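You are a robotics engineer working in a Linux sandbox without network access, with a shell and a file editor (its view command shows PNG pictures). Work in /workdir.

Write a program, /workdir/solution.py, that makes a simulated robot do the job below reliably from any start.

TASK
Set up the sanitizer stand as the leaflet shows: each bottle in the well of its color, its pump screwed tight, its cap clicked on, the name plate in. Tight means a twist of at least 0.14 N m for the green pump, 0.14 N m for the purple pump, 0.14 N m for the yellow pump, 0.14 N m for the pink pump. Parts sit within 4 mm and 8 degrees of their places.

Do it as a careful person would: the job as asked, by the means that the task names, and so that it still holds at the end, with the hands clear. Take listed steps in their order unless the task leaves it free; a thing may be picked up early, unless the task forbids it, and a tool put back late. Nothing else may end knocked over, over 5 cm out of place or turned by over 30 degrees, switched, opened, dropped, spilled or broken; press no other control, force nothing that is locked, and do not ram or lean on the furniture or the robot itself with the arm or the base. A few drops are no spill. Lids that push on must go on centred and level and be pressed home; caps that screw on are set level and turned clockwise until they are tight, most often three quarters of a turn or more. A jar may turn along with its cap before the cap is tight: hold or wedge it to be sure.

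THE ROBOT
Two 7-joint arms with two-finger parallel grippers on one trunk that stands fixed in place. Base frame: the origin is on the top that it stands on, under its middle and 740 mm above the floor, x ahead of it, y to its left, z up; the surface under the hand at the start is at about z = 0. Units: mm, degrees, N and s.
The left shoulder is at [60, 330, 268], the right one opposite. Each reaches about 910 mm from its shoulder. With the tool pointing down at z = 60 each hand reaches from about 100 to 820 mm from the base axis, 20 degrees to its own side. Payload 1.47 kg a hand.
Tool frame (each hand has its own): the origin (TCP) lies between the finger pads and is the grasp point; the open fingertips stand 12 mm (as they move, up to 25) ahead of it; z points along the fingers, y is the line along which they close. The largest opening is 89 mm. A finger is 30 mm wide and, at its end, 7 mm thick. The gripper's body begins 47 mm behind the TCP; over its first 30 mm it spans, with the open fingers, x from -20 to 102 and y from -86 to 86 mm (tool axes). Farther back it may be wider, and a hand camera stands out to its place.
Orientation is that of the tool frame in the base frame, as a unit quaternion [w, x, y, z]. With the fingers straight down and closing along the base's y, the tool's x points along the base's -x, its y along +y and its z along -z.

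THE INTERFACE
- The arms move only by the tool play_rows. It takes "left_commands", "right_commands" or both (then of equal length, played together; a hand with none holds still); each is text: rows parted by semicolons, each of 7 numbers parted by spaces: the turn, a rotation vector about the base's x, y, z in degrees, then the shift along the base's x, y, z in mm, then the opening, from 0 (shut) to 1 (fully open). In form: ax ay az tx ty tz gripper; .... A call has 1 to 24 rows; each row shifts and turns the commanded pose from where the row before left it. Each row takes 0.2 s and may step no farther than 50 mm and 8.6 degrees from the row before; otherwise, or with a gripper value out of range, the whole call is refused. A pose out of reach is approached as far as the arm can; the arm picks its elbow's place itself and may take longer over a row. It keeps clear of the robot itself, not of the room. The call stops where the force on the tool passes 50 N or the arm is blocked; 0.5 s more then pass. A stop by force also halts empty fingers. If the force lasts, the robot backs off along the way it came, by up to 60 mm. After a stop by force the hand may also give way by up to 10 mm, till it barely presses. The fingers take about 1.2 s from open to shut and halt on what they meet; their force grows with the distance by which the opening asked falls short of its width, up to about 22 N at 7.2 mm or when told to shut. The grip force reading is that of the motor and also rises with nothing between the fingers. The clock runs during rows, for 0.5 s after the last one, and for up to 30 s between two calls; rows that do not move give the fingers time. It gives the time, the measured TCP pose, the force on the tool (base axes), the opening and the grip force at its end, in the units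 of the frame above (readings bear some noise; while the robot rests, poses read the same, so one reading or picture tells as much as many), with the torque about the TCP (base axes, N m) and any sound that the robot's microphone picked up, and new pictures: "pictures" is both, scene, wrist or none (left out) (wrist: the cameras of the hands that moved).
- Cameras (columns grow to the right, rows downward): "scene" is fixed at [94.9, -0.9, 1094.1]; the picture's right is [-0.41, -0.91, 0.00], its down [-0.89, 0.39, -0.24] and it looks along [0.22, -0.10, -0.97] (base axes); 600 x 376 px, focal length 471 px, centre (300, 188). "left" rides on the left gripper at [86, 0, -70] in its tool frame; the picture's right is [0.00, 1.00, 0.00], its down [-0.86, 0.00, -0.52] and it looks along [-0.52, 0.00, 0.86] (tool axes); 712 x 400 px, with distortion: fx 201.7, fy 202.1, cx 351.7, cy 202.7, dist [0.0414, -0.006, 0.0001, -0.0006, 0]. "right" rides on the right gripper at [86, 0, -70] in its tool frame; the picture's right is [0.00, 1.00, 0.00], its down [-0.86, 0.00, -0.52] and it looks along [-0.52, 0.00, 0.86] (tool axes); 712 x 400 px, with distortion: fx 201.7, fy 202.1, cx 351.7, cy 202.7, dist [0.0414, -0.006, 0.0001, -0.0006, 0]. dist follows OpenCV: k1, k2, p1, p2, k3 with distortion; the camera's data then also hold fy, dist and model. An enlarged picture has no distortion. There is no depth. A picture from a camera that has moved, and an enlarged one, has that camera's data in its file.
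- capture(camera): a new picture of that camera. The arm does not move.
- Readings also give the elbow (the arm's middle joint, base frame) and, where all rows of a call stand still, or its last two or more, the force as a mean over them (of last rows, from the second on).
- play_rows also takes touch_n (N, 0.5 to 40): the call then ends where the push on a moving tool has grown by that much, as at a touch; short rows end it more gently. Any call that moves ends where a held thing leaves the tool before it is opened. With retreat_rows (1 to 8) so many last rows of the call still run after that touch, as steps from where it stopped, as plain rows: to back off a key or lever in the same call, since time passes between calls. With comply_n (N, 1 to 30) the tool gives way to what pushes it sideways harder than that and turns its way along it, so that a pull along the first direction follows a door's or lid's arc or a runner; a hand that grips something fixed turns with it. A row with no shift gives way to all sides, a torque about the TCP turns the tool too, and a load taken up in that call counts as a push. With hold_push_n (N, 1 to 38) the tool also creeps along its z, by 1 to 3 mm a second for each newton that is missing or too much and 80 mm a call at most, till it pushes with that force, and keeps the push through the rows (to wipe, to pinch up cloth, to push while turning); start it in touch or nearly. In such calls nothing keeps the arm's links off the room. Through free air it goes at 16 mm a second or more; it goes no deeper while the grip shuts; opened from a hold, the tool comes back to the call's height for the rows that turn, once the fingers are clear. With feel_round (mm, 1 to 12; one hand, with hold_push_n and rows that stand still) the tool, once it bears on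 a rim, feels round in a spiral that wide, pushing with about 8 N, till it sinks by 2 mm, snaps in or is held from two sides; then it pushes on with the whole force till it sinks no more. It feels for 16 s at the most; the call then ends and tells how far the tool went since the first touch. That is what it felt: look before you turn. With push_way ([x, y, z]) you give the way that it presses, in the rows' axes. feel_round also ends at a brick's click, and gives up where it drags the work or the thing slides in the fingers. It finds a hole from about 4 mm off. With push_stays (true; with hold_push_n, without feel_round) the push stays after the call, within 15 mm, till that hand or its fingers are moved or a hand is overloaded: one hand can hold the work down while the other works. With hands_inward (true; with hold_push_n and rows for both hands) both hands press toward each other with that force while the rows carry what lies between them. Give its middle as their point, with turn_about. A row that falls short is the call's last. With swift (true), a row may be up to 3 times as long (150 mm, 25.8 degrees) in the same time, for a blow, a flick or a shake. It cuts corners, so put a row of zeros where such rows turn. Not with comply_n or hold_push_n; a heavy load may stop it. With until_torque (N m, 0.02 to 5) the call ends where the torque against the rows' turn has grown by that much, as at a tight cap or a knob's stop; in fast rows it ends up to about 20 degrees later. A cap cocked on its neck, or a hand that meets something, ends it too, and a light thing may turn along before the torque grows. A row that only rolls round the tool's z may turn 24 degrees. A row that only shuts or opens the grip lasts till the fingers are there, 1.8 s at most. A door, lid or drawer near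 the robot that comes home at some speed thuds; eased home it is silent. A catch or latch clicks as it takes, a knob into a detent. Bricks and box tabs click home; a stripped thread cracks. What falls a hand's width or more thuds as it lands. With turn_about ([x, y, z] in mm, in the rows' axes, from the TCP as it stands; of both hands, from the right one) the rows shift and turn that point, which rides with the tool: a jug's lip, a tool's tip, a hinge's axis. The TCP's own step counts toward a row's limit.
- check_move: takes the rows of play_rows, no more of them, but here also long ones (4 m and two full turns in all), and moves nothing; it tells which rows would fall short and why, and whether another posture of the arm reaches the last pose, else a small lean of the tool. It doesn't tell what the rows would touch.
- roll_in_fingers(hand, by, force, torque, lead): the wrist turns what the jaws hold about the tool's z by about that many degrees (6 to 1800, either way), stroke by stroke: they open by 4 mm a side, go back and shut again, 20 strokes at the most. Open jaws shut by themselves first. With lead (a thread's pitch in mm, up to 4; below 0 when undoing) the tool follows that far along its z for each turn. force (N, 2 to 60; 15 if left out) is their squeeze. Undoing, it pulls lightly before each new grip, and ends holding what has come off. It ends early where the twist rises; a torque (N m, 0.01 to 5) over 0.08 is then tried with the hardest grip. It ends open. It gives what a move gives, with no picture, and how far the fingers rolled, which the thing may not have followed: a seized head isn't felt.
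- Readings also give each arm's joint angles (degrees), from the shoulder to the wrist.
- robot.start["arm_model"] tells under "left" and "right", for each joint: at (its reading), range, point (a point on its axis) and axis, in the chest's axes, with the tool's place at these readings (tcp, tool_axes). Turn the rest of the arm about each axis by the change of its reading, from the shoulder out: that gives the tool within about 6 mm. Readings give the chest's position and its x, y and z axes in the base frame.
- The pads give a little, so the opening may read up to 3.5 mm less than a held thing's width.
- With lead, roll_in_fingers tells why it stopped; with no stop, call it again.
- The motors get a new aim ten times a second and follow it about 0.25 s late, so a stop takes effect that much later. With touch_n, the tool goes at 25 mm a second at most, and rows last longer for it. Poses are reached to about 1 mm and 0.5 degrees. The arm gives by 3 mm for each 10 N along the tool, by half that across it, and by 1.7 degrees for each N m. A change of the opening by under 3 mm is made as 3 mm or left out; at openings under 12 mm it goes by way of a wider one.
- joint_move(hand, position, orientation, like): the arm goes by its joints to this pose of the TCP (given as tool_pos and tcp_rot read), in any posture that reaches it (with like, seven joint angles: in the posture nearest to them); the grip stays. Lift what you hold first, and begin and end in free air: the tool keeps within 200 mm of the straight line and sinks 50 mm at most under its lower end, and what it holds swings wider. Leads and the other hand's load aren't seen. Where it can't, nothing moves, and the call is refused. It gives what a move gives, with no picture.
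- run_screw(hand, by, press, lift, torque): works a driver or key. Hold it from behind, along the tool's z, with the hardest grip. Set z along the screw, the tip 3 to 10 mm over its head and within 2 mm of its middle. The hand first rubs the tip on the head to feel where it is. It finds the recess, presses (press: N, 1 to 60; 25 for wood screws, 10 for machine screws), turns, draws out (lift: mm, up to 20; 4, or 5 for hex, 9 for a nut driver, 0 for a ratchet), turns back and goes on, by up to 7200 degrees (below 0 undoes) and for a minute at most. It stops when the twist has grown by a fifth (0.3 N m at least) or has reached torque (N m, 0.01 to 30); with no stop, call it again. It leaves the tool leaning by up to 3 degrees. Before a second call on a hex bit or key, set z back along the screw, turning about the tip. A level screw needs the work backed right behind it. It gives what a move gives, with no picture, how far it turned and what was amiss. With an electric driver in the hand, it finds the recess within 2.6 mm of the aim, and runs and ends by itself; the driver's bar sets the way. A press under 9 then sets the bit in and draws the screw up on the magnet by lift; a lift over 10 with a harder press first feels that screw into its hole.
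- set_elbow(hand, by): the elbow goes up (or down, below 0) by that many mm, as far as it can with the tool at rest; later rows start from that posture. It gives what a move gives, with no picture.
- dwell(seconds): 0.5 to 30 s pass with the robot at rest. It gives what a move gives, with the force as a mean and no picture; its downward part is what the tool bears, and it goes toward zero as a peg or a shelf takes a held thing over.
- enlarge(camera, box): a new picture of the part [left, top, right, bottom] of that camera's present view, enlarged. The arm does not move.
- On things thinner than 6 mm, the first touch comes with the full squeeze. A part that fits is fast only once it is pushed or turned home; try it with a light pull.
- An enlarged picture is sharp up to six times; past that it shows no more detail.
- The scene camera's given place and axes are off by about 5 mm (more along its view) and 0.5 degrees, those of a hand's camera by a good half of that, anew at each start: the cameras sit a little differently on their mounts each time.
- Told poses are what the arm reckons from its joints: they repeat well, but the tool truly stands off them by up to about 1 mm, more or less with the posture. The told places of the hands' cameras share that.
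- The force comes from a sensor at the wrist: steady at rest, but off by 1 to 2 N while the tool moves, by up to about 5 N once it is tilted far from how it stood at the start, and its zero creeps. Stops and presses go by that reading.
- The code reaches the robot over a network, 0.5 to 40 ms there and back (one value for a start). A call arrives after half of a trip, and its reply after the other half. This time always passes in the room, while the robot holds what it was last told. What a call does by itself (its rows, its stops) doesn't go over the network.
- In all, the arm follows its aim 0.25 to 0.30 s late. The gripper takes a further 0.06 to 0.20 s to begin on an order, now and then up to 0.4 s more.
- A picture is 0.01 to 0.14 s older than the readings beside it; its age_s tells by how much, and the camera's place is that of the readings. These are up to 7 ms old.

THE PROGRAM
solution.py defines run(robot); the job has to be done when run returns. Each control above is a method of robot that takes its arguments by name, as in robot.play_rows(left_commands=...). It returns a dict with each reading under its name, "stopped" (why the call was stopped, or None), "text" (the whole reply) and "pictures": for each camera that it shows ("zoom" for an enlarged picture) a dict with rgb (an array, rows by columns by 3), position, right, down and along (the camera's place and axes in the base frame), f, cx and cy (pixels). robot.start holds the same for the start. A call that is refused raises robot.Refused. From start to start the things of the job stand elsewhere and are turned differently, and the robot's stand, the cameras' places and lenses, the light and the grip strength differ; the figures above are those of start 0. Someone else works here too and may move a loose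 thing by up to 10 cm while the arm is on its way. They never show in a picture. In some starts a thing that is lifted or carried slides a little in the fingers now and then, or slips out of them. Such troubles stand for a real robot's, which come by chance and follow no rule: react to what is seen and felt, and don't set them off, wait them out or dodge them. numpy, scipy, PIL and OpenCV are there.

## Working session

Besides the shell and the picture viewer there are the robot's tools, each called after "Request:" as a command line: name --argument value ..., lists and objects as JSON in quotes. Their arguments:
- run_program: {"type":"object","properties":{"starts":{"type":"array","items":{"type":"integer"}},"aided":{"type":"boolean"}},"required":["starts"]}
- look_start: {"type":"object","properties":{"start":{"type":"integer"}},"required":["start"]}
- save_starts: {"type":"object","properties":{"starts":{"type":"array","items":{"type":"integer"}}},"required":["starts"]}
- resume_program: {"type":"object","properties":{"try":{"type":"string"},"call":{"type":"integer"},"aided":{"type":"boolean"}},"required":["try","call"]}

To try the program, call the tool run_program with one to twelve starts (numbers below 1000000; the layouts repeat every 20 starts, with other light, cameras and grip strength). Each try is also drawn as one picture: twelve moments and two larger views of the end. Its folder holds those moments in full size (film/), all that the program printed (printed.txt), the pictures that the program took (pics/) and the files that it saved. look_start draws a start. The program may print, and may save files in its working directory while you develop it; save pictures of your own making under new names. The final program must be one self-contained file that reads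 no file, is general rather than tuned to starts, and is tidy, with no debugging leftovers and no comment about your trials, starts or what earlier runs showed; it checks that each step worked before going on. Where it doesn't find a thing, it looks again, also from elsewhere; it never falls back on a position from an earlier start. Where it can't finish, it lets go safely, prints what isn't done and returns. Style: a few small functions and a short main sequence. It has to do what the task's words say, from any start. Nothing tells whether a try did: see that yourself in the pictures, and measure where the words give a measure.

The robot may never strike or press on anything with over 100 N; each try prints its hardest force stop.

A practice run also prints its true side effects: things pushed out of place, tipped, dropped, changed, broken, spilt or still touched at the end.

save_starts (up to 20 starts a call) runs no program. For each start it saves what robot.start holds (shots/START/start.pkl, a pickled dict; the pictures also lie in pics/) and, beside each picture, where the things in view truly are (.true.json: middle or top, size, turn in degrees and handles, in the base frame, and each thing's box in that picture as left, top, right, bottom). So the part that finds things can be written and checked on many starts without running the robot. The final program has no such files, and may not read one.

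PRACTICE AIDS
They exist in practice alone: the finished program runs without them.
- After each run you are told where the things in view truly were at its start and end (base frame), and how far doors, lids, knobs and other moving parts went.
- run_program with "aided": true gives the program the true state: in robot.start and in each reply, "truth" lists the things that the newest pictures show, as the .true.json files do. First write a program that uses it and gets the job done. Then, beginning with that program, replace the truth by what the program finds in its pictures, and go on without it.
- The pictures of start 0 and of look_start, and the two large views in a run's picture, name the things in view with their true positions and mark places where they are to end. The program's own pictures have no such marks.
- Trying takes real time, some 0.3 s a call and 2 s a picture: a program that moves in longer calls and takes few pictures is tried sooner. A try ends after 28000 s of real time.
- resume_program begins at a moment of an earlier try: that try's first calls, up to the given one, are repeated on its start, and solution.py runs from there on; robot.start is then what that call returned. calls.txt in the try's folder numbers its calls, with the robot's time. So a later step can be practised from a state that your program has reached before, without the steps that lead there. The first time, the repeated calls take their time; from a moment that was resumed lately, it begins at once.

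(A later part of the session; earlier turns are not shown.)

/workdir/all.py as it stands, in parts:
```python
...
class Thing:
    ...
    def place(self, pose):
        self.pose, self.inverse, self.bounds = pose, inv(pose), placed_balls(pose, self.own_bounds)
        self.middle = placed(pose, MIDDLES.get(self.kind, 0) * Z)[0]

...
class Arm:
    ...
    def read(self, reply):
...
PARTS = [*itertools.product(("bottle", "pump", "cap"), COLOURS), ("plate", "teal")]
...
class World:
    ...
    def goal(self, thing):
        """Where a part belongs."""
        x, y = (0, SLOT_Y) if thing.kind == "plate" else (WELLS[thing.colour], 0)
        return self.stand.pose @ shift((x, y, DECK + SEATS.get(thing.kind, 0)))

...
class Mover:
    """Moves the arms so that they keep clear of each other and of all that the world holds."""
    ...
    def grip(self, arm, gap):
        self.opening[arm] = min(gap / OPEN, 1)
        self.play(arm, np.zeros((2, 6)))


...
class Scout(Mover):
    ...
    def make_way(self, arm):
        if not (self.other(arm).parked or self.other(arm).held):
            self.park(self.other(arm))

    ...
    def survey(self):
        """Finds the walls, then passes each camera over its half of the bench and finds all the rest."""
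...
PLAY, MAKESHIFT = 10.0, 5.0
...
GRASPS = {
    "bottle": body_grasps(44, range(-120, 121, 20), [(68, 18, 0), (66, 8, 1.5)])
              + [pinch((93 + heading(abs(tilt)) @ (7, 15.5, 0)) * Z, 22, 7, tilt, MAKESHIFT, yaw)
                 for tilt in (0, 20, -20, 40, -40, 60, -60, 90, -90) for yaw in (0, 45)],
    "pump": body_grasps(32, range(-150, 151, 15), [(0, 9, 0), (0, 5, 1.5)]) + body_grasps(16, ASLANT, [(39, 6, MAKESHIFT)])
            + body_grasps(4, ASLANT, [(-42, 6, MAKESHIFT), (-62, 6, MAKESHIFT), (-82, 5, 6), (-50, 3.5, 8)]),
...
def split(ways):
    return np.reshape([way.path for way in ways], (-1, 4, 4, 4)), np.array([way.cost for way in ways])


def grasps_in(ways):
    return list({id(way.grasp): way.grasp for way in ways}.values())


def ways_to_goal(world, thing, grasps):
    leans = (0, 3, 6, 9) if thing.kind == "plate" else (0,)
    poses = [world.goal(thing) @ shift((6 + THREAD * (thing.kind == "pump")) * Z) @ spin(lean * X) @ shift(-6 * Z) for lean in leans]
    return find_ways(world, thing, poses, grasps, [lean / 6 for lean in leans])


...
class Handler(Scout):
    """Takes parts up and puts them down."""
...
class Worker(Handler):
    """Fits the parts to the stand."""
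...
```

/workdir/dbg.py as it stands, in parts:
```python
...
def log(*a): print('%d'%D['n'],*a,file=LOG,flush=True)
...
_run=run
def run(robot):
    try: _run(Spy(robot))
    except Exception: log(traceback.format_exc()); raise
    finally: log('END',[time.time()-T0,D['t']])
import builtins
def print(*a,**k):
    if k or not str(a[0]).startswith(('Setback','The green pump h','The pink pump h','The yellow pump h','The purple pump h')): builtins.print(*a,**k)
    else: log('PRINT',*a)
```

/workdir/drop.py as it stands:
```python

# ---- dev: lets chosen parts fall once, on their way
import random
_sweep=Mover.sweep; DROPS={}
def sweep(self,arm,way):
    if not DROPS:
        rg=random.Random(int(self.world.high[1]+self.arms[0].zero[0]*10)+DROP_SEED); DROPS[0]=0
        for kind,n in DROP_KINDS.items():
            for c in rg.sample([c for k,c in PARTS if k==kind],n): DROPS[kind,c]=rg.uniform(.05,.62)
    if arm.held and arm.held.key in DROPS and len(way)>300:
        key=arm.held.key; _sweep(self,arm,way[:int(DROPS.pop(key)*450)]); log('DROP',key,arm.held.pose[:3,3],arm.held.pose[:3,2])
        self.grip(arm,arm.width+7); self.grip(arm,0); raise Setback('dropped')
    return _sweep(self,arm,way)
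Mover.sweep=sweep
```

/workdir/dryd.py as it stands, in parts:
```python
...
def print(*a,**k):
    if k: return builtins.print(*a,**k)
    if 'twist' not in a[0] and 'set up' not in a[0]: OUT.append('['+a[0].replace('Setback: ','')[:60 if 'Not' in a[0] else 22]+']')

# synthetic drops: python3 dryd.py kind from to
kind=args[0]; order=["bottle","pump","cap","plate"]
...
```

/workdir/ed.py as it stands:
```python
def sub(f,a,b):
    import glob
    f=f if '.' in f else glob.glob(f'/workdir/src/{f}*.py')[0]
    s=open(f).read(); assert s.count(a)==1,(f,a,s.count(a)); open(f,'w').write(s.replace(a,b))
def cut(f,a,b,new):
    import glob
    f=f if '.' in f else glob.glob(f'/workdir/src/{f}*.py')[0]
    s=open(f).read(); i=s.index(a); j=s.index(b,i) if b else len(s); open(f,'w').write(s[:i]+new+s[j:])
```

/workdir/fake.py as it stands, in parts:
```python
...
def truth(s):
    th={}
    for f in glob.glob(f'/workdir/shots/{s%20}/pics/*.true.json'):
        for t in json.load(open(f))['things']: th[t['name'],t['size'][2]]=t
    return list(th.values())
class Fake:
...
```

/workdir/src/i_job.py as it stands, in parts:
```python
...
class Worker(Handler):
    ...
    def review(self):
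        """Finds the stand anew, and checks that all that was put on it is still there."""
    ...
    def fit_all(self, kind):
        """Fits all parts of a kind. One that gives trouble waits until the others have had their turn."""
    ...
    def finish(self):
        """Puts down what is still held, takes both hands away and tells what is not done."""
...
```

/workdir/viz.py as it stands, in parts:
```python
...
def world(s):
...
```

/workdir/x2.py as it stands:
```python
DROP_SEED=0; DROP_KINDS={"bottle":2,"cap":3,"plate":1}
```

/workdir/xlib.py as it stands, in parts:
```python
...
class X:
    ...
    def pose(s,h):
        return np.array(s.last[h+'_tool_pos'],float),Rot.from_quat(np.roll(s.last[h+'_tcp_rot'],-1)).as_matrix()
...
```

```bash
cd /workdir && python3 - <<'E'
s=open('dryd.py').read()
s=s.replace("# synthetic drops","if os.environ.get('H'): exec(open(os.environ['H']).read())\n# synthetic drops")
open('dryd.py','w').write(s)
open('/tmp/h.py','w').write('''
_c=Handler.choose
def choose(s,thing,takes,puts):
    builtins.print('choose',len(takes),len(puts),thing.pose[:3].round(1).tolist(),[(a.name,a.pose[:3,3],a.pose[:3,2]) for a in s.arms]); return _c(s,thing,takes,puts)
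Handler.choose=choose
_d=Mover.drafts
def drafts(s,arm,paths,*a):
    r=_d(s,arm,paths,*a); builtins.print('  drafts',arm.name,len(paths),len(r)); return r
Mover.drafts=drafts
''')
E
H=/tmp/h.py OMP_NUM_THREADS=1 python3 dryd.py plate 7 8 | head -40
```

```text
choose 8 0 [[-0.9, 0.0, -0.3, 310.9], [-0.3, 0.0, 0.9, 279.4], [0.0, 1.0, 0.0, 6.0]] [('left', array([385.5,  69. , 317.7]), array([ 0.,  0., -1.])), ('right', array([ 394.3, -242.1,  301. ]), array([ 0.,  0., -1.]))]
choose 8 8 [[-0.9, 0.0, -0.3, 310.9], [-0.3, 0.0, 0.9, 279.4], [0.0, 1.0, 0.0, 6.0]] [('left', array([385.5,  69. , 317.7]), array([ 0.,  0., -1.])), ('right', array([ 394.3, -242.1,  301. ]), array([ 0.,  0., -1.]))]
  drafts right 40 22
  drafts right 40 53
  drafts right 40 29
  drafts left 8 8
  drafts left 8 33
  drafts left 8 15
  drafts left 8 4
  drafts left 8 26
  drafts left 8 4
  drafts left 1 1
choose 38 12 [[1.0, 0.0, -0.0, 380.0], [-0.0, 0.7, -0.7, 258.6], [0.0, 0.7, 0.7, 229.5]] [('left', array([336. , 260.2, 259.5]), array([-0. , -0.7, -0.7])), ('right', array([ 360.6, -439.4,  368.1]), array([ 0.,  0., -1.]))]
  drafts right 12 0
  drafts right 12 0
  drafts right 12 0
  drafts left 27 11
  drafts left 27 53
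choose 8 0 [[-0.3, 0.0, 1.0, 360.0], [1.0, 0.0, 0.3, 260.0], [-0.0, 1.0, -0.0, 6.0]] [('left', array([391.9, 223.7,  98.4]), array([-0., -0., -1.])), ('right', array([ 360.6, -439.4,  368.1]), array([ 0.,  0., -1.]))]
choose 8 8 [[-0.3, 0.0, 1.0, 360.0], [1.0, 0.0, 0.3, 260.0], [-0.0, 1.0, -0.0, 6.0]] [('left', array([391.9, 223.7,  98.4]), array([-0., -0., -1.])), ('right', array([ 360.6, -439.4,  368.1]), array([ 0.,  0., -1.]))]
  drafts left 8 8
  drafts left 8 104
  drafts left 8 73
  drafts left 8 8
  drafts left 1 1
choose 38 12 [[1.0, -0.0, -0.0, 380.0], [0.0, 0.7, -0.7, 258.6], [0.0, 0.7, 0.7, 229.5]] [('left', array([336. , 260.2, 259.5]), array([ 0. , -0.7, -0.7])), ('right', array([ 360.6, -439.4,  368.1]), array([ 0.,  0., -1.]))]
  drafts right 12 0
  drafts right 12 0
  drafts right 12 0
  drafts left 27 11
choose 8 0 [[0.2, 0.0, 1.0, 360.0], [1.0, 0.0, -0.2, 260.0], [-0.0, 1.0, -0.0, 6.0]] [('left', array([369.5, 212.6,  98.4]), array([-0., -0., -1.])), ('right', array([ 360.6, -439.4,  368.1]), array([ 0.,  0., -1.]))]
choose 8 8 [[0.2, 0.0, 1.0, 360.0], [1.0, 0.0, -0.2, 260.0], [-0.0, 1.0, -0.0, 6.0]] [('left', array([369.5, 212.6,  98.4]), array([-0., -0., -1.])), ('right', array([ 360.6, -439.4,  368.1]), array([ 0.,  0., -1.]))]
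  drafts left 8 8
  drafts left 8 98
  drafts left 8 75
  drafts left 8 7
  drafts left 8 103
  drafts left 1 1
choose 38 12 [[1.0, 0.0, 0.0, 380.0], [-0.0, 0.7, -0.7, 258.6], [-0.0, 0.7, 0.7, 229.5]] [('left', array([424. , 260.3, 259.5]), array([-0. , -0.7, -0.7])), ('right', array([ 360.6, -439.4,  368.1]), array([ 0.,  0., -1.]))]
  drafts right 12 0
```

```bash
cd /workdir && cat > /tmp/t2.py <<'E'
import sys; sys.argv=['x']
exec(open('/workdir/dry.py').read().split("for s in [a if ':'")[0])
P=builtins.print
for s in range(0,20):
    R=fake.Fake(s,globals()); w=Worker(R); W=w.world=world(s)
    for k in PARTS[:-1]: W.parts[k].place(W.goal(W.parts[k]))
    t=W.parts[PARTS[-1]]; puts=ways_to_goal(W,t,GRASPS['plate']); o=[]
    for arm in w.arms:
        w.make_way(arm); later={}
        for daring in (0,.5,1):
            for plan in w.drafts(arm,*split(puts[:400]),daring):
                g=puts[plan.choice].grasp; i=[i for i,x in enumerate(GRASPS['plate']) if x is g][0]; later[i]=min(later.get(i,99),int(plan.cost))
        o.append(dict(sorted(later.items())))
    P(s,W.goal(t)[:2,3],W.goal(t)[:2,1],len(puts),len(grasps_in(puts)),*[(len(x),min(x.values(),default=0)) for x in o])
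E
OMP_NUM_THREADS=1 python3 /tmp/t2.py
```

```text
0 [282.3 -71.9] [1.  0.1] 12 5 (0, 0) (0, 0)
1 [278.1  34.9] [1. 0.] 12 5 (0, 0) (0, 0)
2 [275.3 111.7] [1. 0.] 12 5 (0, 0) (0, 0)
3 [273.6  50.3] [ 1. -0.] 12 5 (0, 0) (0, 0)
4 [269.9 101.5] [ 1.  -0.2] 12 5 (0, 0) (0, 0)
5 [225.7  63. ] [1. 0.] 12 5 (0, 0) (0, 0)
6 [302.1   6.9] [1. 0.] 12 5 (0, 0) (0, 0)
7 [282.5 -13.6] [ 1.  -0.1] 12 5 (0, 0) (0, 0)
8 [299.   94.9] [ 1. -0.] 12 5 (0, 0) (0, 0)
9 [ 292.1 -188.6] [ 1.  -0.1] 12 5 (0, 0) (0, 0)
10 [298.8  95. ] [1. 0.] 12 5 (0, 0) (0, 0)
11 [248.9 -55.1] [1. 0.] 12 5 (0, 0) (0, 0)
12 [270.7 109.4] [ 1.  -0.1] 12 5 (0, 0) (0, 0)
13 [291.3  48.9] [1.  0.1] 12 5 (0, 0) (0, 0)
14 [294.3  54.8] [ 1. -0.] 12 5 (0, 0) (0, 0)
15 [274.8 107.7] [ 1. -0.] 12 5 (0, 0) (0, 0)
16 [247.5 162.6] [ 1. -0.] 12 5 (0, 0) (0, 0)
17 [265.2 -55.1] [ 1. -0.] 12 5 (0, 0) (0, 0)
18 [290.1  -7. ] [ 1. -0.] 12 5 (0, 0) (0, 0)
19 [299.2  -5.7] [ 1. -0.] 12 5 (0, 0) (0, 0)
```

```bash
cd /workdir && python3 - <<'E'
from ed import sub
sub('h','''            self.make_way(arm)
            later = {}''','''            self.make_way(arm)
            self.grip(arm, takes[0].grasp.width + PLAY)
            later = {}''')
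E
(OMP_NUM_THREADS=1 timeout 570 python3 dryd.py plate 0 20  > /tmp/d1.txt 2>&1 & OMP_NUM_THREADS=1 timeout 570 python3 dryd.py cap 0 20 > /tmp/d2.txt 2>&1; wait; cat /tmp/d1.txt /tmp/d2.txt)
```

```text
0 FAIL [105. 261.   2.] [ 0.7 -0.8  0. ] [there is no [there is no [there is no [there is no [there is no [there is no | cpu 1
1 OK [273. 406.   6.] [ 0.2 -1.   0. ] PteL14 PteR13 | cpu 5
2 OK [261. 369.   6.] [-0.9 -0.4  0. ] PteL13 PteR15 | cpu 6
3 FAIL [ 61. 369.   2.] [-0.9  0.4  0. ] [there is no [there is no [there is no [there is no [there is no [there is no | cpu 1
4 FAIL [150. 266.   2.] [ 0.9 -0.4  0. ] [there is no [there is no [there is no [there is no [there is no [there is no | cpu 1
5 OK [123. 124.   2.] [-0.7  0.7  0. ] PteL8 > PteL14 PteR13 | cpu 10
6 OK [252. 257.   6.] [-1.  0.  0.] PteL12 > PteL14 PteR13 | cpu 10
7 OK [304. 298.   6.] [-0.3  0.9  0. ] PteL13 PteR15 | cpu 5
8 FAIL [159. 235.   2.] [-0.8  0.6  0. ] [there is no [there is no [there is no [there is no [there is no [there is no | cpu 45
9 OK [ 199. -131.    2.] [-1.   0.1  0. ] PteL13 PteR20 | cpu 4
10 OK [290. 312.   6.] [-0.1  1.   0. ] PteL14 PteR15 | cpu 4
11 OK [291. 276.   6.] [ 0.9 -0.4  0. ] PteL13 PteR15 | cpu 4
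12 OK [266. 414.   6.] [0.1 1.  0. ] PteL13 PteR13 | cpu 4
13 OK [117. 139.   2.] [ 0.9 -0.3  0. ] PteL15 PteR21 | cpu 7
14 OK [208.   4.   2.] [-1.  -0.3  0. ] PteR13 PteL15 | cpu 7
15 OK [306. 421.   6.] [ 0.8 -0.5  0. ] PteL13 PteR13 | cpu 4
16 OK [201. 422.   6.] [-0.3  1.   0. ] PteL13 PteR13 | cpu 4
17 OK [180.  88.   2.] [-0.  1.  0.] PteL13 PteR15 | cpu 6
18 OK [249.  38.   2.] [1.  0.1 0. ] PteL17 PteR15 | cpu 4
19 OK [257. 233.   6.] [-0.9 -0.3  0. ] PteL15 PteR18 | cpu 5
0 OK [ 491. -280.   22.] [ 0.  0. -1.] CpiR10 > CpiL11 | cpu 14
1 OK [227. -91.  16.] [-1.   0.1  0. ] CpuR12 | cpu 3
2 OK [ 413. -141.   20.] [-0.1 -1.   0. ] CpiR17* > CpiL11 | cpu 8
3 OK [ 439. -106.   16.] [-0.9  0.4  0. ] CpiR13 | cpu 1
4 OK [499.  75.  18.] [ 0.  0. -1.] CyeL10 > CyeL11 | cpu 14
5 OK [117. -75.  16.] [0.1 1.  0. ] CyeR14 | cpu 3
6 OK [ 156. -170.   15.] [-0.9  0.4  0. ] CpuR14 | cpu 5
7 OK [ 371. -410.   22.] [ 0.  0. -1.] CpiR9 > CpiL11 | cpu 9
8 OK [266.  36.  16.] [-0.8  0.6  0. ] CyeL16 | cpu 4
9 OK [ 319. -360.   18.] [ 0.  0. -1.] CpuR11 > CpuL11 | cpu 14
10 OK [ 98. -36.  18.] [ 0.  0. -1.] CpiR11 > CpiL10 | cpu 13
11 OK [ 218. -288.   22.] [ 0.  0. -1.] CgrR9 > CgrL9 | cpu 14
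12 OK [406. -13.  15.] [-1.   0.2  0. ] CyeL20 | cpu 4
13 OK [251. -18.  15.] [-1.  -0.1  0. ] CpiR11 | cpu 3
14 OK [409. 178.  18.] [ 0.  0. -1.] CgrL10 > CgrL10 | cpu 16
15 OK [ 223. -102.   22.] [ 0.  0. -1.] CpiL11 > CpiL10 | cpu 17
16 OK [418.  60.  18.] [ 0.  0. -1.] CyeL11 > CyeL10 | cpu 16
17 OK [ 269. -570.   18.] [ 0.  0. -1.] CyeR8 > CyeR10 | cpu 13
18 FAIL [ 372. -233.   20.] [-0.9 -0.4  0. ] [there is no [there is no [there is no [there is no [there is no [there is no | cpu 80
19 OK [ 430. -118.   18.] [ 0.  0. -1.] CyeR10 > CyeL10 | cpu 10
```

```bash
cd /workdir && python3 - <<'E'
from ed import sub
s=open('src/i_job.py').read()
s=s[:s.index('def run(robot):')]+'''def run(robot):
    worker = Worker(robot)
    try:
        worker.survey()
        for _ in range(3):
            for kind in ("bottle", "pump", "cap", "plate"):
                worker.fit_all(kind)
            worker.review()
            if len(worker.done) == len(PARTS):
                break
    except Exception as trouble:
        print(f"Giving up: {trouble!r}.")
    worker.finish()
'''
open('src/i_job.py','w').write(s)
s=open('dbg.py').read()
s=s.replace("""def print(*a,**k):
    if k or""","""def print(*a,**k):
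    if not k and str(a[0]).startswith('Giving'): log(traceback.format_exc())
    if k or""")
open('dbg.py','w').write(s)
E
echo 'DROP_SEED=1; DROP_KINDS={"bottle":2,"cap":2,"plate":1,"pump":1}' > x2.py; python3 dev.py all dbg.py drop.py x2.py
```

```text
(no output)
```

Request:
run_program --starts '[13,17,15,1,4,8]' --aided true

```text
start 13: the program ran to its end; ended at 1656 s after 972 calls; force stops 0; side effects: none; picture: runs/032_start13/film.png
truly, at the start (base frame, mm): sanitizer stand middle [330.0, 52.0, 21.0], turned -86.0 degrees; aloe bottle middle [411.0, 360.0, 57.0], turned 95.0 degrees; lavender bottle middle [334.0, 273.0, 57.0], turned -61.0 degrees; lemon bottle middle [430.0, 435.0, 57.0], turned 19.0 degrees; rose bottle middle [202.0, 137.0, 53.0], turned 21.0 degrees; name plate middle [230.0, 339.0, 26.0], turned -87.0 degrees; green pump middle [334.0, -288.0, 53.0], turned 125.0 degrees; green dust cap middle [450.0, 112.0, 18.0], turned -84.0 degrees; purple pump middle [500.0, -505.0, 16.0], turned 128.0 degrees; purple dust cap middle [242.0, -342.0, 22.0], turned 31.0 degrees; yellow pump middle [296.0, -227.0, 18.0], turned -155.0 degrees; yellow dust cap middle [467.0, -19.0, 18.0], turned 151.0 degrees; pink pump middle [463.0, -222.0, 18.0], turned 135.0 degrees; pink dust cap middle [195.0, -62.0, 18.0], turned -91.0 degrees; parts tray middle [349.0, -249.0, 44.0], turned -84.0 degrees; sanitizer leaflet middle [633.0, 45.0, 133.0], turned -90.0 degrees
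truly, at the end (base frame, mm): sanitizer stand middle [330.0, 52.0, 21.0], turned -86.0 degrees; aloe bottle middle [334.0, 149.0, 69.0], turned -178.0 degrees; lavender bottle middle [339.0, 84.0, 69.0], turned -87.0 degrees; lemon bottle middle [343.0, 20.0, 69.0], turned 92.0 degrees; rose bottle middle [348.0, -43.0, 69.0], turned 4.0 degrees; name plate middle [307.0, 24.0, 36.0], turned -89.0 degrees; green pump middle [334.0, 149.0, 94.0], turned 97.0 degrees; green dust cap middle [334.0, 149.0, 145.0], turned 41.0 degrees; purple pump middle [339.0, 84.0, 94.0], turned 137.0 degrees; purple dust cap middle [339.0, 84.0, 145.0], turned 36.0 degrees; yellow pump middle [343.0, 20.0, 94.0], turned -127.0 degrees; yellow dust cap middle [343.0, 20.0, 145.0], turned -176.0 degrees; pink pump middle [348.0, -43.0, 94.0], turned -119.0 degrees; pink dust cap middle [348.0, -43.0, 145.0], turned -78.0 degrees; parts tray middle [349.0, -249.0, 44.0], turned -84.0 degrees
Not done: teal plate

start 17: the program ran to its end; ended at 1639 s after 1029 calls; force stops 0; side effects: none; picture: runs/032_start17/film.png
truly, at the start (base frame, mm): sanitizer stand middle [304.0, -57.0, 21.0], turned -92.0 degrees; aloe bottle middle [81.0, 226.0, 53.0], turned 142.0 degrees; lavender bottle middle [418.0, 57.0, 53.0], turned -136.0 degrees; lemon bottle middle [407.0, 351.0, 57.0], turned -132.0 degrees; rose bottle middle [439.0, -43.0, 53.0], turned 142.0 degrees; name plate middle [203.0, 250.0, 26.0], turned -90.0 degrees; green pump middle [429.0, -264.0, 20.0], turned -136.0 degrees; green dust cap middle [194.0, -366.0, 22.0], turned 1.0 degrees; purple pump middle [496.0, -86.0, 47.0], turned -158.0 degrees; purple dust cap middle [415.0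, -370.0, 22.0], turned 155.0 degrees; yellow pump middle [328.0, -489.0, 73.0], turned -113.0 degrees; yellow dust cap middle [298.0, -573.0, 18.0], turned -45.0 degrees; pink pump middle [244.0, -55.0, 42.0], turned 88.0 degrees; pink dust cap middle [274.0, -305.0, 22.0], turned -107.0 degrees; sanitizer leaflet middle [583.0, -55.0, 133.0], turned -90.0 degrees; parts tray middle [292.0, -362.0, 44.0], turned -89.0 degrees
truly, at the end (base frame, mm): sanitizer stand middle [304.0, -57.0, 21.0], turned -92.0 degrees; aloe bottle middle [318.0, 39.0, 69.0], turned 86.0 degrees; lavender bottle middle [317.0, -25.0, 69.0], turned 177.0 degrees; lemon bottle middle [315.0, -89.0, 69.0], turned 179.0 degrees; rose bottle middle [313.0, -153.0, 69.0], turned 179.0 degrees; name plate middle [263.0, -56.0, 36.0], turned -92.0 degrees; green pump middle [318.0, 39.0, 94.0], turned -130.0 degrees; green dust cap middle [318.0, 39.0, 145.0], turned -18.0 degrees; purple pump middle [317.0, -25.0, 94.0], turned 149.0 degrees; purple dust cap middle [317.0, -25.0, 145.0], turned -96.0 degrees; yellow pump middle [315.0, -89.0, 94.0], turned -35.0 degrees; yellow dust cap middle [315.0, -89.0, 145.0], turned 20.0 degrees; pink pump middle [313.0, -153.0, 94.0], turned -165.0 degrees; pink dust cap middle [313.0, -153.0, 145.0], turned 5.0 degrees; parts tray middle [292.0, -362.0, 44.0], turned -89.0 degrees
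The stand is set up.

start 15: the program ran to its end; ended at 1384 s after 855 calls; force stops 0; side effects: none; picture: runs/032_start15/film.png
truly, at the start (base frame, mm): sanitizer stand middle [314.0, 107.0, 21.0], turned -91.0 degrees; aloe bottle middle [148.0, 434.0, 53.0], turned 155.0 degrees; lavender bottle middle [494.0, 418.0, 57.0], turned 9.0 degrees; lemon bottle middle [467.0, 344.0, 57.0], turned -99.0 degrees; rose bottle middle [328.0, 394.0, 57.0], turned 127.0 degrees; name plate middle [253.0, 400.0, 26.0], turned -90.0 degrees; green pump middle [230.0, -285.0, 38.0], turned -95.0 degrees; green dust cap middle [438.0, -437.0, 18.0], turned 148.0 degrees; purple pump middle [229.0, 10.0, 15.0], turned 155.0 degrees; purple dust cap middle [480.0, -132.0, 22.0], turned 5.0 degrees; yellow pump middle [500.0, -43.0, 15.0], turned 12.0 degrees; yellow dust cap middle [258.0, -96.0, 22.0], turned -30.0 degrees; pink pump middle [349.0, -244.0, 18.0], turned 139.0 degrees; pink dust cap middle [250.0, -295.0, 22.0], turned -24.0 degrees; parts tray middle [363.0, -210.0, 44.0], turned -90.0 degrees; sanitizer leaflet middle [633.0, 95.0, 133.0], turned -90.0 degrees
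truly, at the end (base frame, mm): sanitizer stand middle [314.0, 107.0, 21.0], turned -91.0 degrees; aloe bottle middle [328.0, 202.0, 69.0], turned -4.0 degrees; lavender bottle middle [326.0, 139.0, 69.0], turned -3.0 degrees; lemon bottle middle [324.0, 74.0, 69.0], turned -94.0 degrees; rose bottle middle [322.0, 10.0, 69.0], turned -3.0 degrees; name plate middle [276.0, 107.0, 36.0], turned -91.0 degrees; green pump middle [328.0, 202.0, 94.0], turned -5.0 degrees; green dust cap middle [328.0, 202.0, 145.0], turned 27.0 degrees; purple pump middle [326.0, 139.0, 94.0], turned -100.0 degrees; purple dust cap middle [326.0, 139.0, 145.0], turned 27.0 degrees; yellow pump middle [324.0, 74.0, 94.0], turned 73.0 degrees; yellow dust cap middle [324.0, 74.0, 145.0], turned -61.0 degrees; pink pump middle [322.0, 10.0, 94.0], turned 89.0 degrees; pink dust cap middle [322.0, 10.0, 145.0], turned 156.0 degrees; parts tray middle [363.0, -210.0, 44.0], turned -90.0 degrees; parts tray middle [363.0, 400.0, 8.0], turned -90.0 degrees
The stand is set up.

start 1: the program ran to its end; ended at 1398 s after 843 calls; force stops 0; side effects: none; picture: runs/032_start1/film.png
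truly, at the start (base frame, mm): sanitizer stand middle [318.0, 35.0, 21.0], turned -89.0 degrees; aloe bottle middle [496.0, 455.0, 57.0], turned 88.0 degrees; lavender bottle middle [187.0, 24.0, 53.0], turned -87.0 degrees; lemon bottle middle [472.0, 362.0, 57.0], turned -172.0 degrees; rose bottle middle [164.0, 207.0, 53.0], turned 59.0 degrees; name plate middle [253.0, 350.0, 26.0], turned -90.0 degrees; green pump middle [295.0, -348.0, 18.0], turned 98.0 degrees; green dust cap middle [480.0, -181.0, 22.0], turned -110.0 degrees; purple pump middle [297.0, -284.0, 18.0], turned 103.0 degrees; purple dust cap middle [237.0, -173.0, 22.0], turned 33.0 degrees; yellow pump middle [372.0, -385.0, 17.0], turned -5.0 degrees; yellow dust cap middle [159.0, -80.0, 18.0], turned -160.0 degrees; pink pump middle [475.0, -266.0, 18.0], turned -135.0 degrees; pink dust cap middle [448.0, -77.0, 18.0], turned 137.0 degrees; parts tray middle [363.0, -260.0, 44.0], turned -90.0 degrees; sanitizer leaflet middle [633.0, 45.0, 133.0], turned -90.0 degrees
truly, at the end (base frame, mm): sanitizer stand middle [318.0, 35.0, 21.0], turned -89.0 degrees; aloe bottle middle [327.0, 131.0, 69.0], turned 0.0 degrees; lavender bottle middle [328.0, 67.0, 69.0], turned -2.0 degrees; lemon bottle middle [329.0, 3.0, 69.0], turned 90.0 degrees; rose bottle middle [330.0, -61.0, 69.0], turned -1.0 degrees; name plate middle [277.0, 35.0, 36.0], turned -89.0 degrees; green pump middle [327.0, 131.0, 94.0], turned -133.0 degrees; green dust cap middle [327.0, 131.0, 145.0], turned -82.0 degrees; purple pump middle [328.0, 67.0, 94.0], turned -115.0 degrees; purple dust cap middle [400.0, 315.0, 19.0], turned -91.0 degrees; yellow pump middle [329.0, 3.0, 94.0], turned -109.0 degrees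; yellow dust cap middle [329.0, 3.0, 145.0], turned -129.0 degrees; pink pump middle [330.0, -61.0, 94.0], turned -147.0 degrees; pink dust cap middle [330.0, -61.0, 145.0], turned 139.0 degrees; parts tray middle [363.0, -260.0, 44.0], turned -90.0 degrees
Not done: purple cap

start 4: the program ran to its end; ended at 1618 s after 905 calls; force stops 0; side effects: none; picture: runs/032_start4/film.png
truly, at the start (base frame, mm): sanitizer stand middle [309.0, 96.0, 21.0], turned -99.0 degrees; aloe bottle middle [436.0, 77.0, 53.0], turned -26.0 degrees; lavender bottle middle [490.0, 399.0, 57.0], turned 126.0 degrees; lemon bottle middle [352.0, 442.0, 57.0], turned -36.0 degrees; rose bottle middle [137.0, 83.0, 53.0], turned 99.0 degrees; name plate middle [253.0, 400.0, 26.0], turned -90.0 degrees; green pump middle [283.0, -165.0, 28.0], turned 42.0 degrees; green dust cap middle [211.0, -125.0, 22.0], turned -42.0 degrees; purple pump middle [454.0, -295.0, 20.0], turned 111.0 degrees; purple dust cap middle [154.0, -194.0, 18.0], turned -5.0 degrees; yellow pump middle [458.0, -448.0, 15.0], turned -176.0 degrees; yellow dust cap middle [488.0, 7.0, 18.0], turned -51.0 degrees; pink pump middle [265.0, -29.0, 18.0], turned -1.0 degrees; pink dust cap middle [416.0, -231.0, 22.0], turned -35.0 degrees; parts tray middle [363.0, 400.0, 8.0], turned -90.0 degrees; sanitizer leaflet middle [633.0, 95.0, 133.0], turned -90.0 degrees
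truly, at the end (base frame, mm): sanitizer stand middle [309.0, 96.0, 21.0], turned -99.0 degrees; aloe bottle middle [335.0, 189.0, 69.0], turned -11.0 degrees; lavender bottle middle [324.0, 125.0, 69.0], turned 170.0 degrees; lemon bottle middle [315.0, 63.0, 69.0], turned 79.0 degrees; rose bottle middle [305.0, 0.0, 69.0], turned 80.0 degrees; name plate middle [269.0, 103.0, 36.0], turned -99.0 degrees; green pump middle [335.0, 189.0, 94.0], turned 72.0 degrees; green dust cap middle [335.0, 189.0, 145.0], turned 42.0 degrees; purple pump middle [324.0, 125.0, 94.0], turned 91.0 degrees; purple dust cap middle [324.0, 125.0, 145.0], turned -103.0 degrees; yellow pump middle [315.0, 63.0, 94.0], turned 37.0 degrees; yellow dust cap middle [315.0, 63.0, 145.0], turned -113.0 degrees; pink pump middle [305.0, 0.0, 94.0], turned -30.0 degrees; pink dust cap middle [305.0, 0.0, 145.0], turned 154.0 degrees; parts tray middle [330.0, -223.0, 44.0], turned -95.0 degrees; parts tray middle [363.0, 400.0, 8.0], turned -90.0 degrees
The stand is set up.

start 8: the program ran to its end; ended at 1523 s after 873 calls; force stops 0; side effects: none; picture: runs/032_start8/film.png
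truly, at the start (base frame, mm): sanitizer stand middle [338.0, 95.0, 21.0], turned -90.0 degrees; aloe bottle middle [175.0, 190.0, 53.0], turned -119.0 degrees; lavender bottle middle [335.0, 355.0, 57.0], turned -111.0 degrees; lemon bottle middle [438.0, 190.0, 53.0], turned -139.0 degrees; rose bottle middle [471.0, 375.0, 57.0], turned -133.0 degrees; name plate middle [232.0, 406.0, 26.0], turned -86.0 degrees; green pump middle [280.0, -181.0, 18.0], turned -165.0 degrees; green dust cap middle [206.0, 99.0, 18.0], turned 100.0 degrees; purple pump middle [434.0, -361.0, 51.0], turned -123.0 degrees; purple dust cap middle [476.0, -193.0, 22.0], turned -140.0 degrees; yellow pump middle [470.0, -290.0, 18.0], turned -175.0 degrees; yellow dust cap middle [276.0, -380.0, 18.0], turned 180.0 degrees; pink pump middle [494.0, 6.0, 24.0], turned 93.0 degrees; pink dust cap middle [278.0, -303.0, 22.0], turned 113.0 degrees; parts tray middle [363.0, -210.0, 44.0], turned -90.0 degrees; sanitizer leaflet middle [633.0, 95.0, 133.0], turned -90.0 degrees
truly, at the end (base frame, mm): sanitizer stand middle [338.0, 95.0, 21.0], turned -90.0 degrees; aloe bottle middle [349.0, 191.0, 69.0], turned 178.0 degrees; lavender bottle middle [349.0, 127.0, 69.0], turned 89.0 degrees; lemon bottle middle [349.0, 63.0, 69.0], turned 178.0 degrees; rose bottle middle [349.0, -1.0, 69.0], turned 87.0 degrees; name plate middle [297.0, 94.0, 36.0], turned -90.0 degrees; green pump middle [349.0, 191.0, 94.0], turned -146.0 degrees; green dust cap middle [349.0, 191.0, 145.0], turned 130.0 degrees; purple pump middle [349.0, 127.0, 94.0], turned -170.0 degrees; purple dust cap middle [349.0, 127.0, 145.0], turned -94.0 degrees; yellow pump middle [349.0, 63.0, 94.0], turned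 -136.0 degrees; yellow dust cap middle [349.0, 63.0, 145.0], turned 117.0 degrees; pink pump middle [349.0, -1.0, 94.0], turned -122.0 degrees; pink dust cap middle [349.0, -1.0, 145.0], turned 106.0 degrees; parts tray middle [363.0, -210.0, 44.0], turned -90.0 degrees; parts tray middle [342.0, 414.0, 8.0], turned -86.0 degrees
The stand is set up.
```

```bash
cd /workdir && ./DR 032 | awk '{printf "%s; ", $0} END{print ""}' | sed 's/  */ /g'; for s in 13 17 15 1 4 8; do echo "== $s"; grep SETBACK runs/032_start$s/log.txt | grep -v dropped | sed 's/  */ /g; s/SETBACK //' | cut -c1-70 | tr '\n' ';' ; echo; done
```

```text
1 99 yellow bottle [473 281 196 -> [[473, 282, 57], -173.0, 0]; 1 118 pink bottle [162 207 160 -> [[164, 207, 53], 59.0, 0]; 1 183 green pump [ 317 -344 245 -> [[294, -350, 19], 99.0, 89]; 1 495 green cap [ 481 -180 231 -> [[481, -182, 22], -113.0, 0]; 1 518 purple cap [ 271 -137 168 -> [[376, -303, 19], -21.0, 90]; 1 726 teal plate [352 138 216 -> [[479, 115, 2], -96.0, 90]; 13 54 green bottle [375 212 195 -> [[309, 200, 32], 95.0, 91]; 13 94 yellow bottle [449 344 201 -> [[473, 267, 26], 7.0, 90]; 13 208 green pump [367 52 264 -> [[406, 136, 17], -135.0, 92]; 13 569 purple cap [ 279 -317 234 -> [[279, -318, 22], 39.0, 0]; 13 623 green cap [384 131 234 -> [[520, 84, 18], -89.0, 180]; 13 870 teal plate [294 69 173 -> [[307, 24, 36], -89.0, 0]; 15 55 green bottle [210 426 197 -> [[234, 476, 30], 149.0, 94]; 15 116 pink bottle [361 88 196 -> [[516, 274, 33], -180.0, 90]; 15 491 pink pump [424 546 254 -> [[476, 814, 15], 30.0, 89]; 15 658 purple cap [454 -44 233 -> [[617, -221, 15], -58.0, 89]; 15 706 pink cap [ 250 -294 154 -> [[250, -294, 22], -24.0, 0]; 15 807 teal plate [254 318 230 -> [[265, 316, 24], -30.0, 0]; 17 56 green bottle [ 81 226 131 ->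 [[13, 203, 22], 93.0, 90]; 17 75 purple bottle [418 57 152 -> [[418, 56, 53], -141.0, 0]; 17 561 pink pump [280 -77 212 -> [[105, 11, 16], 64.0, 90]; 17 782 purple cap [ 415 -370 151 -> [[417, -369, 22], 164.0, 0]; 17 826 pink cap [ 309 -215 224 -> [[300, -209, 15], -178.0, 90]; 17 966 teal plate [222 251 153 -> [[222, 196, 24], -89.0, 0]; 4 76 purple bottle [481 367 127 -> [[536, 447, 30], -180.0, 105]; 4 99 yellow bottle [392 246 196 -> [[484, 138, 22], 159.0, 90]; 4 277 purple pump [ 479 -223 255 -> [[396, -163, 20], -7.0, 90]; 4 600 green cap [ 224 -101 234 -> [[288, -61, 18], -34.0, 180]; 4 641 yellow cap [488 7 233 -> [[488, 8, 18], -55.0, 0]; 4 833 teal plate [332 469 200 -> [[217, 471, 12], 15.0, 89]; 8 76 purple bottle [338 353 113 -> [[410, 331, 26], -109.0, 90]; 8 121 pink bottle [398 64 196 -> [[400, -55, 27], 92.0, 90]; 8 317 purple pump [ 436 -342 236 -> [[469, -317, 23], -113.0, 96]; 8 638 yellow cap [388 -38 234 -> [[499, -53, 15], 131.0, 89]; 8 658 pink cap [ 306 -314 178 -> [[412, -290, 19], 100.0, 89]; 8 760 teal plate [297 113 144 -> [[82, 104, 2], 38.0, 90]; 
== 13
433 take something has been moved;549 take the fingers did not get the green cap;605 take something has been moved;659 insert the purple cap is not in its place;712 insert the left arm has no free way;763 insert stopped in row 24 (left hand): the held thing left the tool;799 insert the left arm has no free way;879 make_room there is no room for the fingers at the teal plate;888 make_room there is no room for the fingers at the teal plate;898 make_room there is no room for the fingers at the teal plate;908 make_room there is no room for the fingers at the teal plate;914 make_room there is no room for the fingers at the teal plate;920 make_room there is no room for the fingers at the teal plate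;926 make_room there is no room for the fingers at the teal plate;932 make_room there is no room for the fingers at the teal plate;938 make_room there is no room for the fingers at the teal plate;945 make_room there is no room for the fingers at the teal plate;953 make_room there is no room for the fingers at the teal plate;
== 17
309 insert the green bottle does not go in;311 put_aside stopped in row 11 (left hand): the held thing left the t;524 take something has been moved;543 take the fingers did not get the purple pump;668 take something has been moved;913 insert the left arm has no free way;
== 15
131 take something has been moved;147 take the fingers did not get the pink bottle;189 take the fingers did not get the pink bottle;517 take something has been moved;722 take something has been moved;741 take the fingers did not get the pink cap;
== 1
600 make_room there is no room for the fingers at the purple cap;609 make_room there is no room for the fingers at the purple cap;618 make_room there is no room for the fingers at the purple cap;628 make_room there is no room for the fingers at the purple cap;637 make_room there is no room for the fingers at the purple cap;646 make_room there is no room for the fingers at the purple cap;655 make_room there is no room for the fingers at the purple cap;664 make_room there is no room for the fingers at the purple cap;673 make_room there is no room for the fingers at the purple cap;682 make_room there is no room for the fingers at the purple cap;745 take the fingers did not get the teal plate;768 advance the other hand does not get to the plate;
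== 4
144 put_aside stopped in row 11 (left hand): the held thing left the t;436 make_room there is no room for the fingers at the purple pump;470 make_room there is no room for the fingers at the purple pump;505 take the fingers did not get the purple pump;690 take the fingers did not get the green cap;729 take the fingers did not get the green cap;765 insert the right arm has no free way;768 put_aside the right arm has no free way;832 insert the left arm has no free way;846 make_room there is no room for the fingers at the teal plate;
== 8
158 take something has been moved;194 take the fingers did not get the pink bottle;396 take something has been moved;408 take something has been moved;773 make_room there is no room for the fingers at the teal plate;784 make_room there is no room for the fingers at the teal plate;795 make_room there is no room for the fingers at the teal plate;
```

```bash
cd /workdir && X="PRINT\|let_go" ./G 032_start1 518 612; echo; X="PRINT\|let_go" ./G 032_start1 726 843
```

```text
518 DROP ('cap', 'purple') [271.5 -137 168.8] [0 0 1.]
519  r play [273.8 -137.2 204.5] gap 38.0 F [-0.2 0.2 0.2] heard: thud thud
520 SETBACK insert dropped
520 find ('cap', 'purple') [759s sim 816]
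526 fit find purple cap q 0.00 n 0 [0 0 0 0 0 0.] at [271 -137.4 169.] err [-105.4 165.4 168.] tilt 90
529 fit find purple cap q 0.00 n 0 [0 0 0 0 0 0.] at [271 -137.4 169.] err [-105.4 165.4 168.] tilt 90
529 advance yellow cap [770s sim 825]
530 take yellow cap right cost 5.5 tilt 0 slant 0 [158.7 -79.5 105.9] [158.7 -79.5 35.9] [775s sim 828]
534 fit take yellow cap q 0.87 n 34 [0 0 0 0.1 0.1 0.] at [158.7 -79.4 0.] err [-0.3 0.6 0.]
539 insert right [785s sim 842]
541 fit measure_hold yellow cap q 0.73 n 16 [0 -0.4 0 -0.6 0 -0.5] at [329.4 4.3 197.] err [-0.8 0.3 1.] tilt 1
543 fit aim stand q 0.78 n 1010 [0 0 0.2 0.3 0.6 0.] at [328.9 36.1 0.] err [-0.1 0.9 0.]
545  r play 4 [329.3 4.6 164.4] gap 30.4 F [-0.4 -0.2 1.5] touch 
546  r play 20 [330.1 4.6 163.] gap 30.4 F [0.2 -0.4 1.9] heard: snap | touch snap
550 fit check yellow cap q 0.81 n 19 [0 0 0 -0.4 -0.5 -0.] at [329.2 3.7 126.5] err [0.2 0.7 -0.5]
550 advance pink cap [804s sim 857]
551 take pink cap right cost 4.6 tilt 0 slant 0 [447.9 -76.6 105.9] [447.9 -76.6 35.9] [809s sim 859]
555 fit take pink cap q 0.72 n 34 [0 0 0 0.5 -0.2 0.] at [448.4 -76.9 0.] err [0.4 0.1 0.]
561 insert right [821s sim 874]
563 fit measure_hold pink cap q 0.52 n 16 [0 0 0 -0.1 0 -0.5] at [330.6 -59.8 196.7] err [-0.4 0.2 -0.3]
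565 fit aim stand q 0.79 n 1056 [0 0 -0.1 -0.8 -0.6 0.] at [328.1 35.5 0.] err [-0.9 0.3 0.]
568  r play 4 [329.7 -60 163.2] gap 30.4 F [0 0.3 1.] touch 
569  r play 20 [330.6 -59.3 161.8] gap 30.4 F [0.3 -0.2 1.6] heard: snap | touch snap
573 fit check pink cap q 0.84 n 19 [0 0 0 0.5 0.3 0.] at [330.5 -60.2 126.5] err [0.5 0.8 -0.5]
573 advance green cap [840s sim 890]
574 take green cap right cost 5.1 tilt 0 slant 0 [480.3 -181.3 109.9] [480.3 -181.3 39.9] [844s sim 892]
579 fit take green cap q 0.84 n 34 [0 0 0 0.8 -0.2 -0.] at [481.1 -181.5 4.] err [0.1 0.5 -0.]
584 insert right [857s sim 912]
586 fit measure_hold green cap q 0.83 n 16 [0 -0.5 0 -0.6 0 -0.4] at [326.8 131.8 197.1] err [0.9 0.7 0.1] tilt 1
588 fit aim stand q 0.87 n 876 [0 0 0 1.5 0.5 -0.] at [329.6 36.1 0.] err [0.6 0.8 0.]
591  r play 4 [327.9 132 163.7] gap 30.4 F [-0.2 0.2 0.9] touch 
592  r play 20 [328 132.3 162.1] gap 30.4 F [-1.1 -0.2 1.5] heard: snap | touch snap
596 fit check green cap q 0.85 n 19 [0 0 0 -0.4 0.1 0.] at [327.4 132.2 126.5] err [0.4 0.2 -0.5]
596 advance purple cap [880s sim 930]
596 make_room purple cap [880s sim 930]
600 SETBACK make_room there is no room for the fingers at the purple cap
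600 find ('cap', 'purple') [896s sim 944]
606 fit find purple cap q 0.91 n 63 [-0.1 0.1 0.5 -1.1 1.4 0.9] at [371 -319 20.] err [1.2 0.9 1.] tilt 90
606 advance purple cap [905s sim 955]
606 make_room purple cap [906s sim 955]
609 SETBACK make_room there is no room for the fingers at the purple cap
609 find ('cap', 'purple') [920s sim 964]

726 DROP ('plate', 'teal') [352.8 138.7 216.2] [0.1 0.1 1.]
727  l play [321.8 111.4 273.4] gap 10.8 F [0.1 0.9 0.1] heard: thud, thud thud, thud
728 SETBACK insert dropped
728 find ('plate', 'teal') [1214s sim 1220]
734 fit find teal plate q 0.00 n 0 [0 0 0 0 0 0.] at [352.9 138.7 216.1] err [-123.4 25.5 233.8] tilt 90
734 advance teal plate [1227s sim 1230]
735 take teal plate left cost 12.9 tilt 90 slant 2 [485.9 156.9 96.] [483.7 157.1 26.] [1229s sim 1232]
739 fit take teal plate q 0.91 n 50 [0.4 -1.4 -0.2 -0.2 0.9 -0.] at [498.2 112.5 2.6] err [-0.7 -0.4 0.7] tilt 90
742  l play [485.8 156 29.1] gap 0.0 F [-0.1 1.3 0.2] the held thing left the tool 
745 SETBACK take the fingers did not get the teal plate
745 find ('plate', 'teal') [1239s sim 1246]
752 fit find teal plate q 0.92 n 103 [-1.6 -0.9 -5.1 1.4 -3.9 -1.4] at [499.6 108.6 1.1] err [-1 -0.5 -1.1] tilt 90
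752 advance teal plate [1247s sim 1256]
753 take teal plate left cost 12.4 tilt 90 slant 1 [470.5 69.6 95.4] [471.2 69.5 25.4] [1248s sim 1257]
757 fit take teal plate q 0.85 n 50 [-0.5 0 -0.3 -0.2 -0.8 -0.] at [499.4 107.8 2.9] err [-1.2 -1.2 0.6] tilt 90
764 fit measure_hold teal plate q 0.37 n 33 [0 -0.9 0 -0.2 0 -0.9] at [379.6 317.2 230.2] err [0.6 0 1.2] tilt 45
768 SETBACK advance the other hand does not get to the plate
768 put_aside left [1271s sim 1283]
770 fit measure_hold teal plate q 0.86 n 32 [0 0.6 0 -0.1 0 0.9] at [360 540.2 70.6] err [-0.6 -0.3 0.6] tilt 90
774  l play 3 [351.5 587.8 26.1] gap 40.0 F [-0.3 1.3 1.1] touch 
778 advance teal plate [1284s sim 1300]
779 take teal plate left cost 11.9 tilt 90 slant 1 [351.1 587.7 96.5] [351.4 587.9 26.5] [1285s sim 1301]
783 fit take teal plate q 0.90 n 50 [0 0.4 0.1 0.3 -0.4 0.] at [360.5 540.2 2.5] err [-0.1 -0.4 0.5] tilt 90
790 fit measure_hold teal plate q 0.48 n 34 [0 -3.4 0 -0.4 0 -2.1] at [380 316.7 230.6] err [0 1.6 2.7] tilt 47
794 take teal plate right cost 15.4 tilt 0 slant 45 [380.2 229.9 314.6] [380.6 279.4 265.1] [1309s sim 1328]
798 fit take teal plate q 0.88 n 24 [0.2 0.2 -0.3 -0.4 0.1 0.] at [380.3 315.5 229.2] err [0.3 0.3 1.3] tilt 47
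805 insert right [1325s sim 1346]
808 fit measure_hold teal plate q 0.73 n 16 [0 0.1 0 0.1 0 -0.] at [269.1 35.1 84.9] err [0.1 0 0.7] tilt 9
810 fit aim stand q 0.73 n 682 [0 0 -0.4 -1.6 0.8 0.] at [328 36.9 0.] err [-1 1.7 0.]
814  r play 4 [268.9 35.8 79.] gap 4.0 F [0.5 0.3 0.3] touch 
817  r play 4 [271.5 35.4 67.7] gap 4.0 F [1.8 0.8 -1.1] touch 
822 fit check teal plate q 0.79 n 27 [0 0 0.5 -1.5 -0.1 -0.] at [276.5 36.1 16.] err [-0.5 1.1 0.] tilt 7
822 review [1348s sim 1368]
828 fit review stand q 0.70 n 822 [0 0 0.4 1.1 0.2 0.] at [329.1 37.1 0.] err [0.1 1.9 0.]
828 review [1356s sim 1374]
835 fit review stand q 0.73 n 1111 [0 0 0.1 -0.8 -0.3 0.] at [328.3 36.8 0.] err [-0.7 1.6 0.]
835 fit check teal plate q 0.36 n 34 [0 0 -1.1 -2.4 0.4 -0.] at [276 36.2 16.] err [-1 1.2 0.] tilt 7
835 review [1366s sim 1383]
841 fit review stand q 0.77 n 1033 [0 0 -0.2 0 -0.5 0.] at [328.3 36.3 0.] err [-0.7 1.1 0.]
841 finish [1374s sim 1391]
843 END [1378.304107427597, 1398.3]
```

```bash
cd /workdir && cat > FT <<'E'
#!/usr/bin/env python3
# FT run : last true tilt of each part
import sys,glob,ast
for d in sorted(glob.glob('/workdir/runs/'+sys.argv[1]+'*')):
    T={}
    for l in open(d+'/truth.txt'): T.update(ast.literal_eval(l.split(' ',1)[1]))
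    print(d.split('/')[-1],{k:v[2] for k,v in T.items() if v[2] and 'leaflet' not in k})
E
chmod +x FT; ./FT 027; ./FT 032; grep -h "fit measure_hold teal" runs/027*/log.txt | sed 's/.*err//' | tr '\n' ';'
```

```text
027_start0 {}
027_start10 {}
027_start11 {'name plate': 7}
027_start12 {'name plate': 7}
027_start15 {'pink pump': 87}
027_start18 {'name plate': 7}
027_start2 {'name plate': 7}
027_start3 {}
027_start6 {}
027_start7 {}
032_start1 {'name plate': 7, 'purple dust cap': 89}
032_start13 {}
032_start15 {}
032_start17 {'name plate': 7}
032_start4 {'name plate': 7}
032_start8 {'name plate': 7}
 [-0.7 -1.4  2.1] tilt 9; [ 0.  -0.6  0.5] tilt 9; [ 0. -2. -2.] tilt 9; [ 0.5  0.9 -2.1] tilt 9; [ 0.3  3.7 -0.4] tilt 9; [ 0.3 -0.6 -2.7] tilt 9; [ 0.3  0.1 -1.4] tilt 9; [-0.2 -0.1 -1.1] tilt 9; [ 0.3  1.3 -2.3] tilt 9; [ 1.1  2.  -1.9] tilt 9;# notes (dev only)
```

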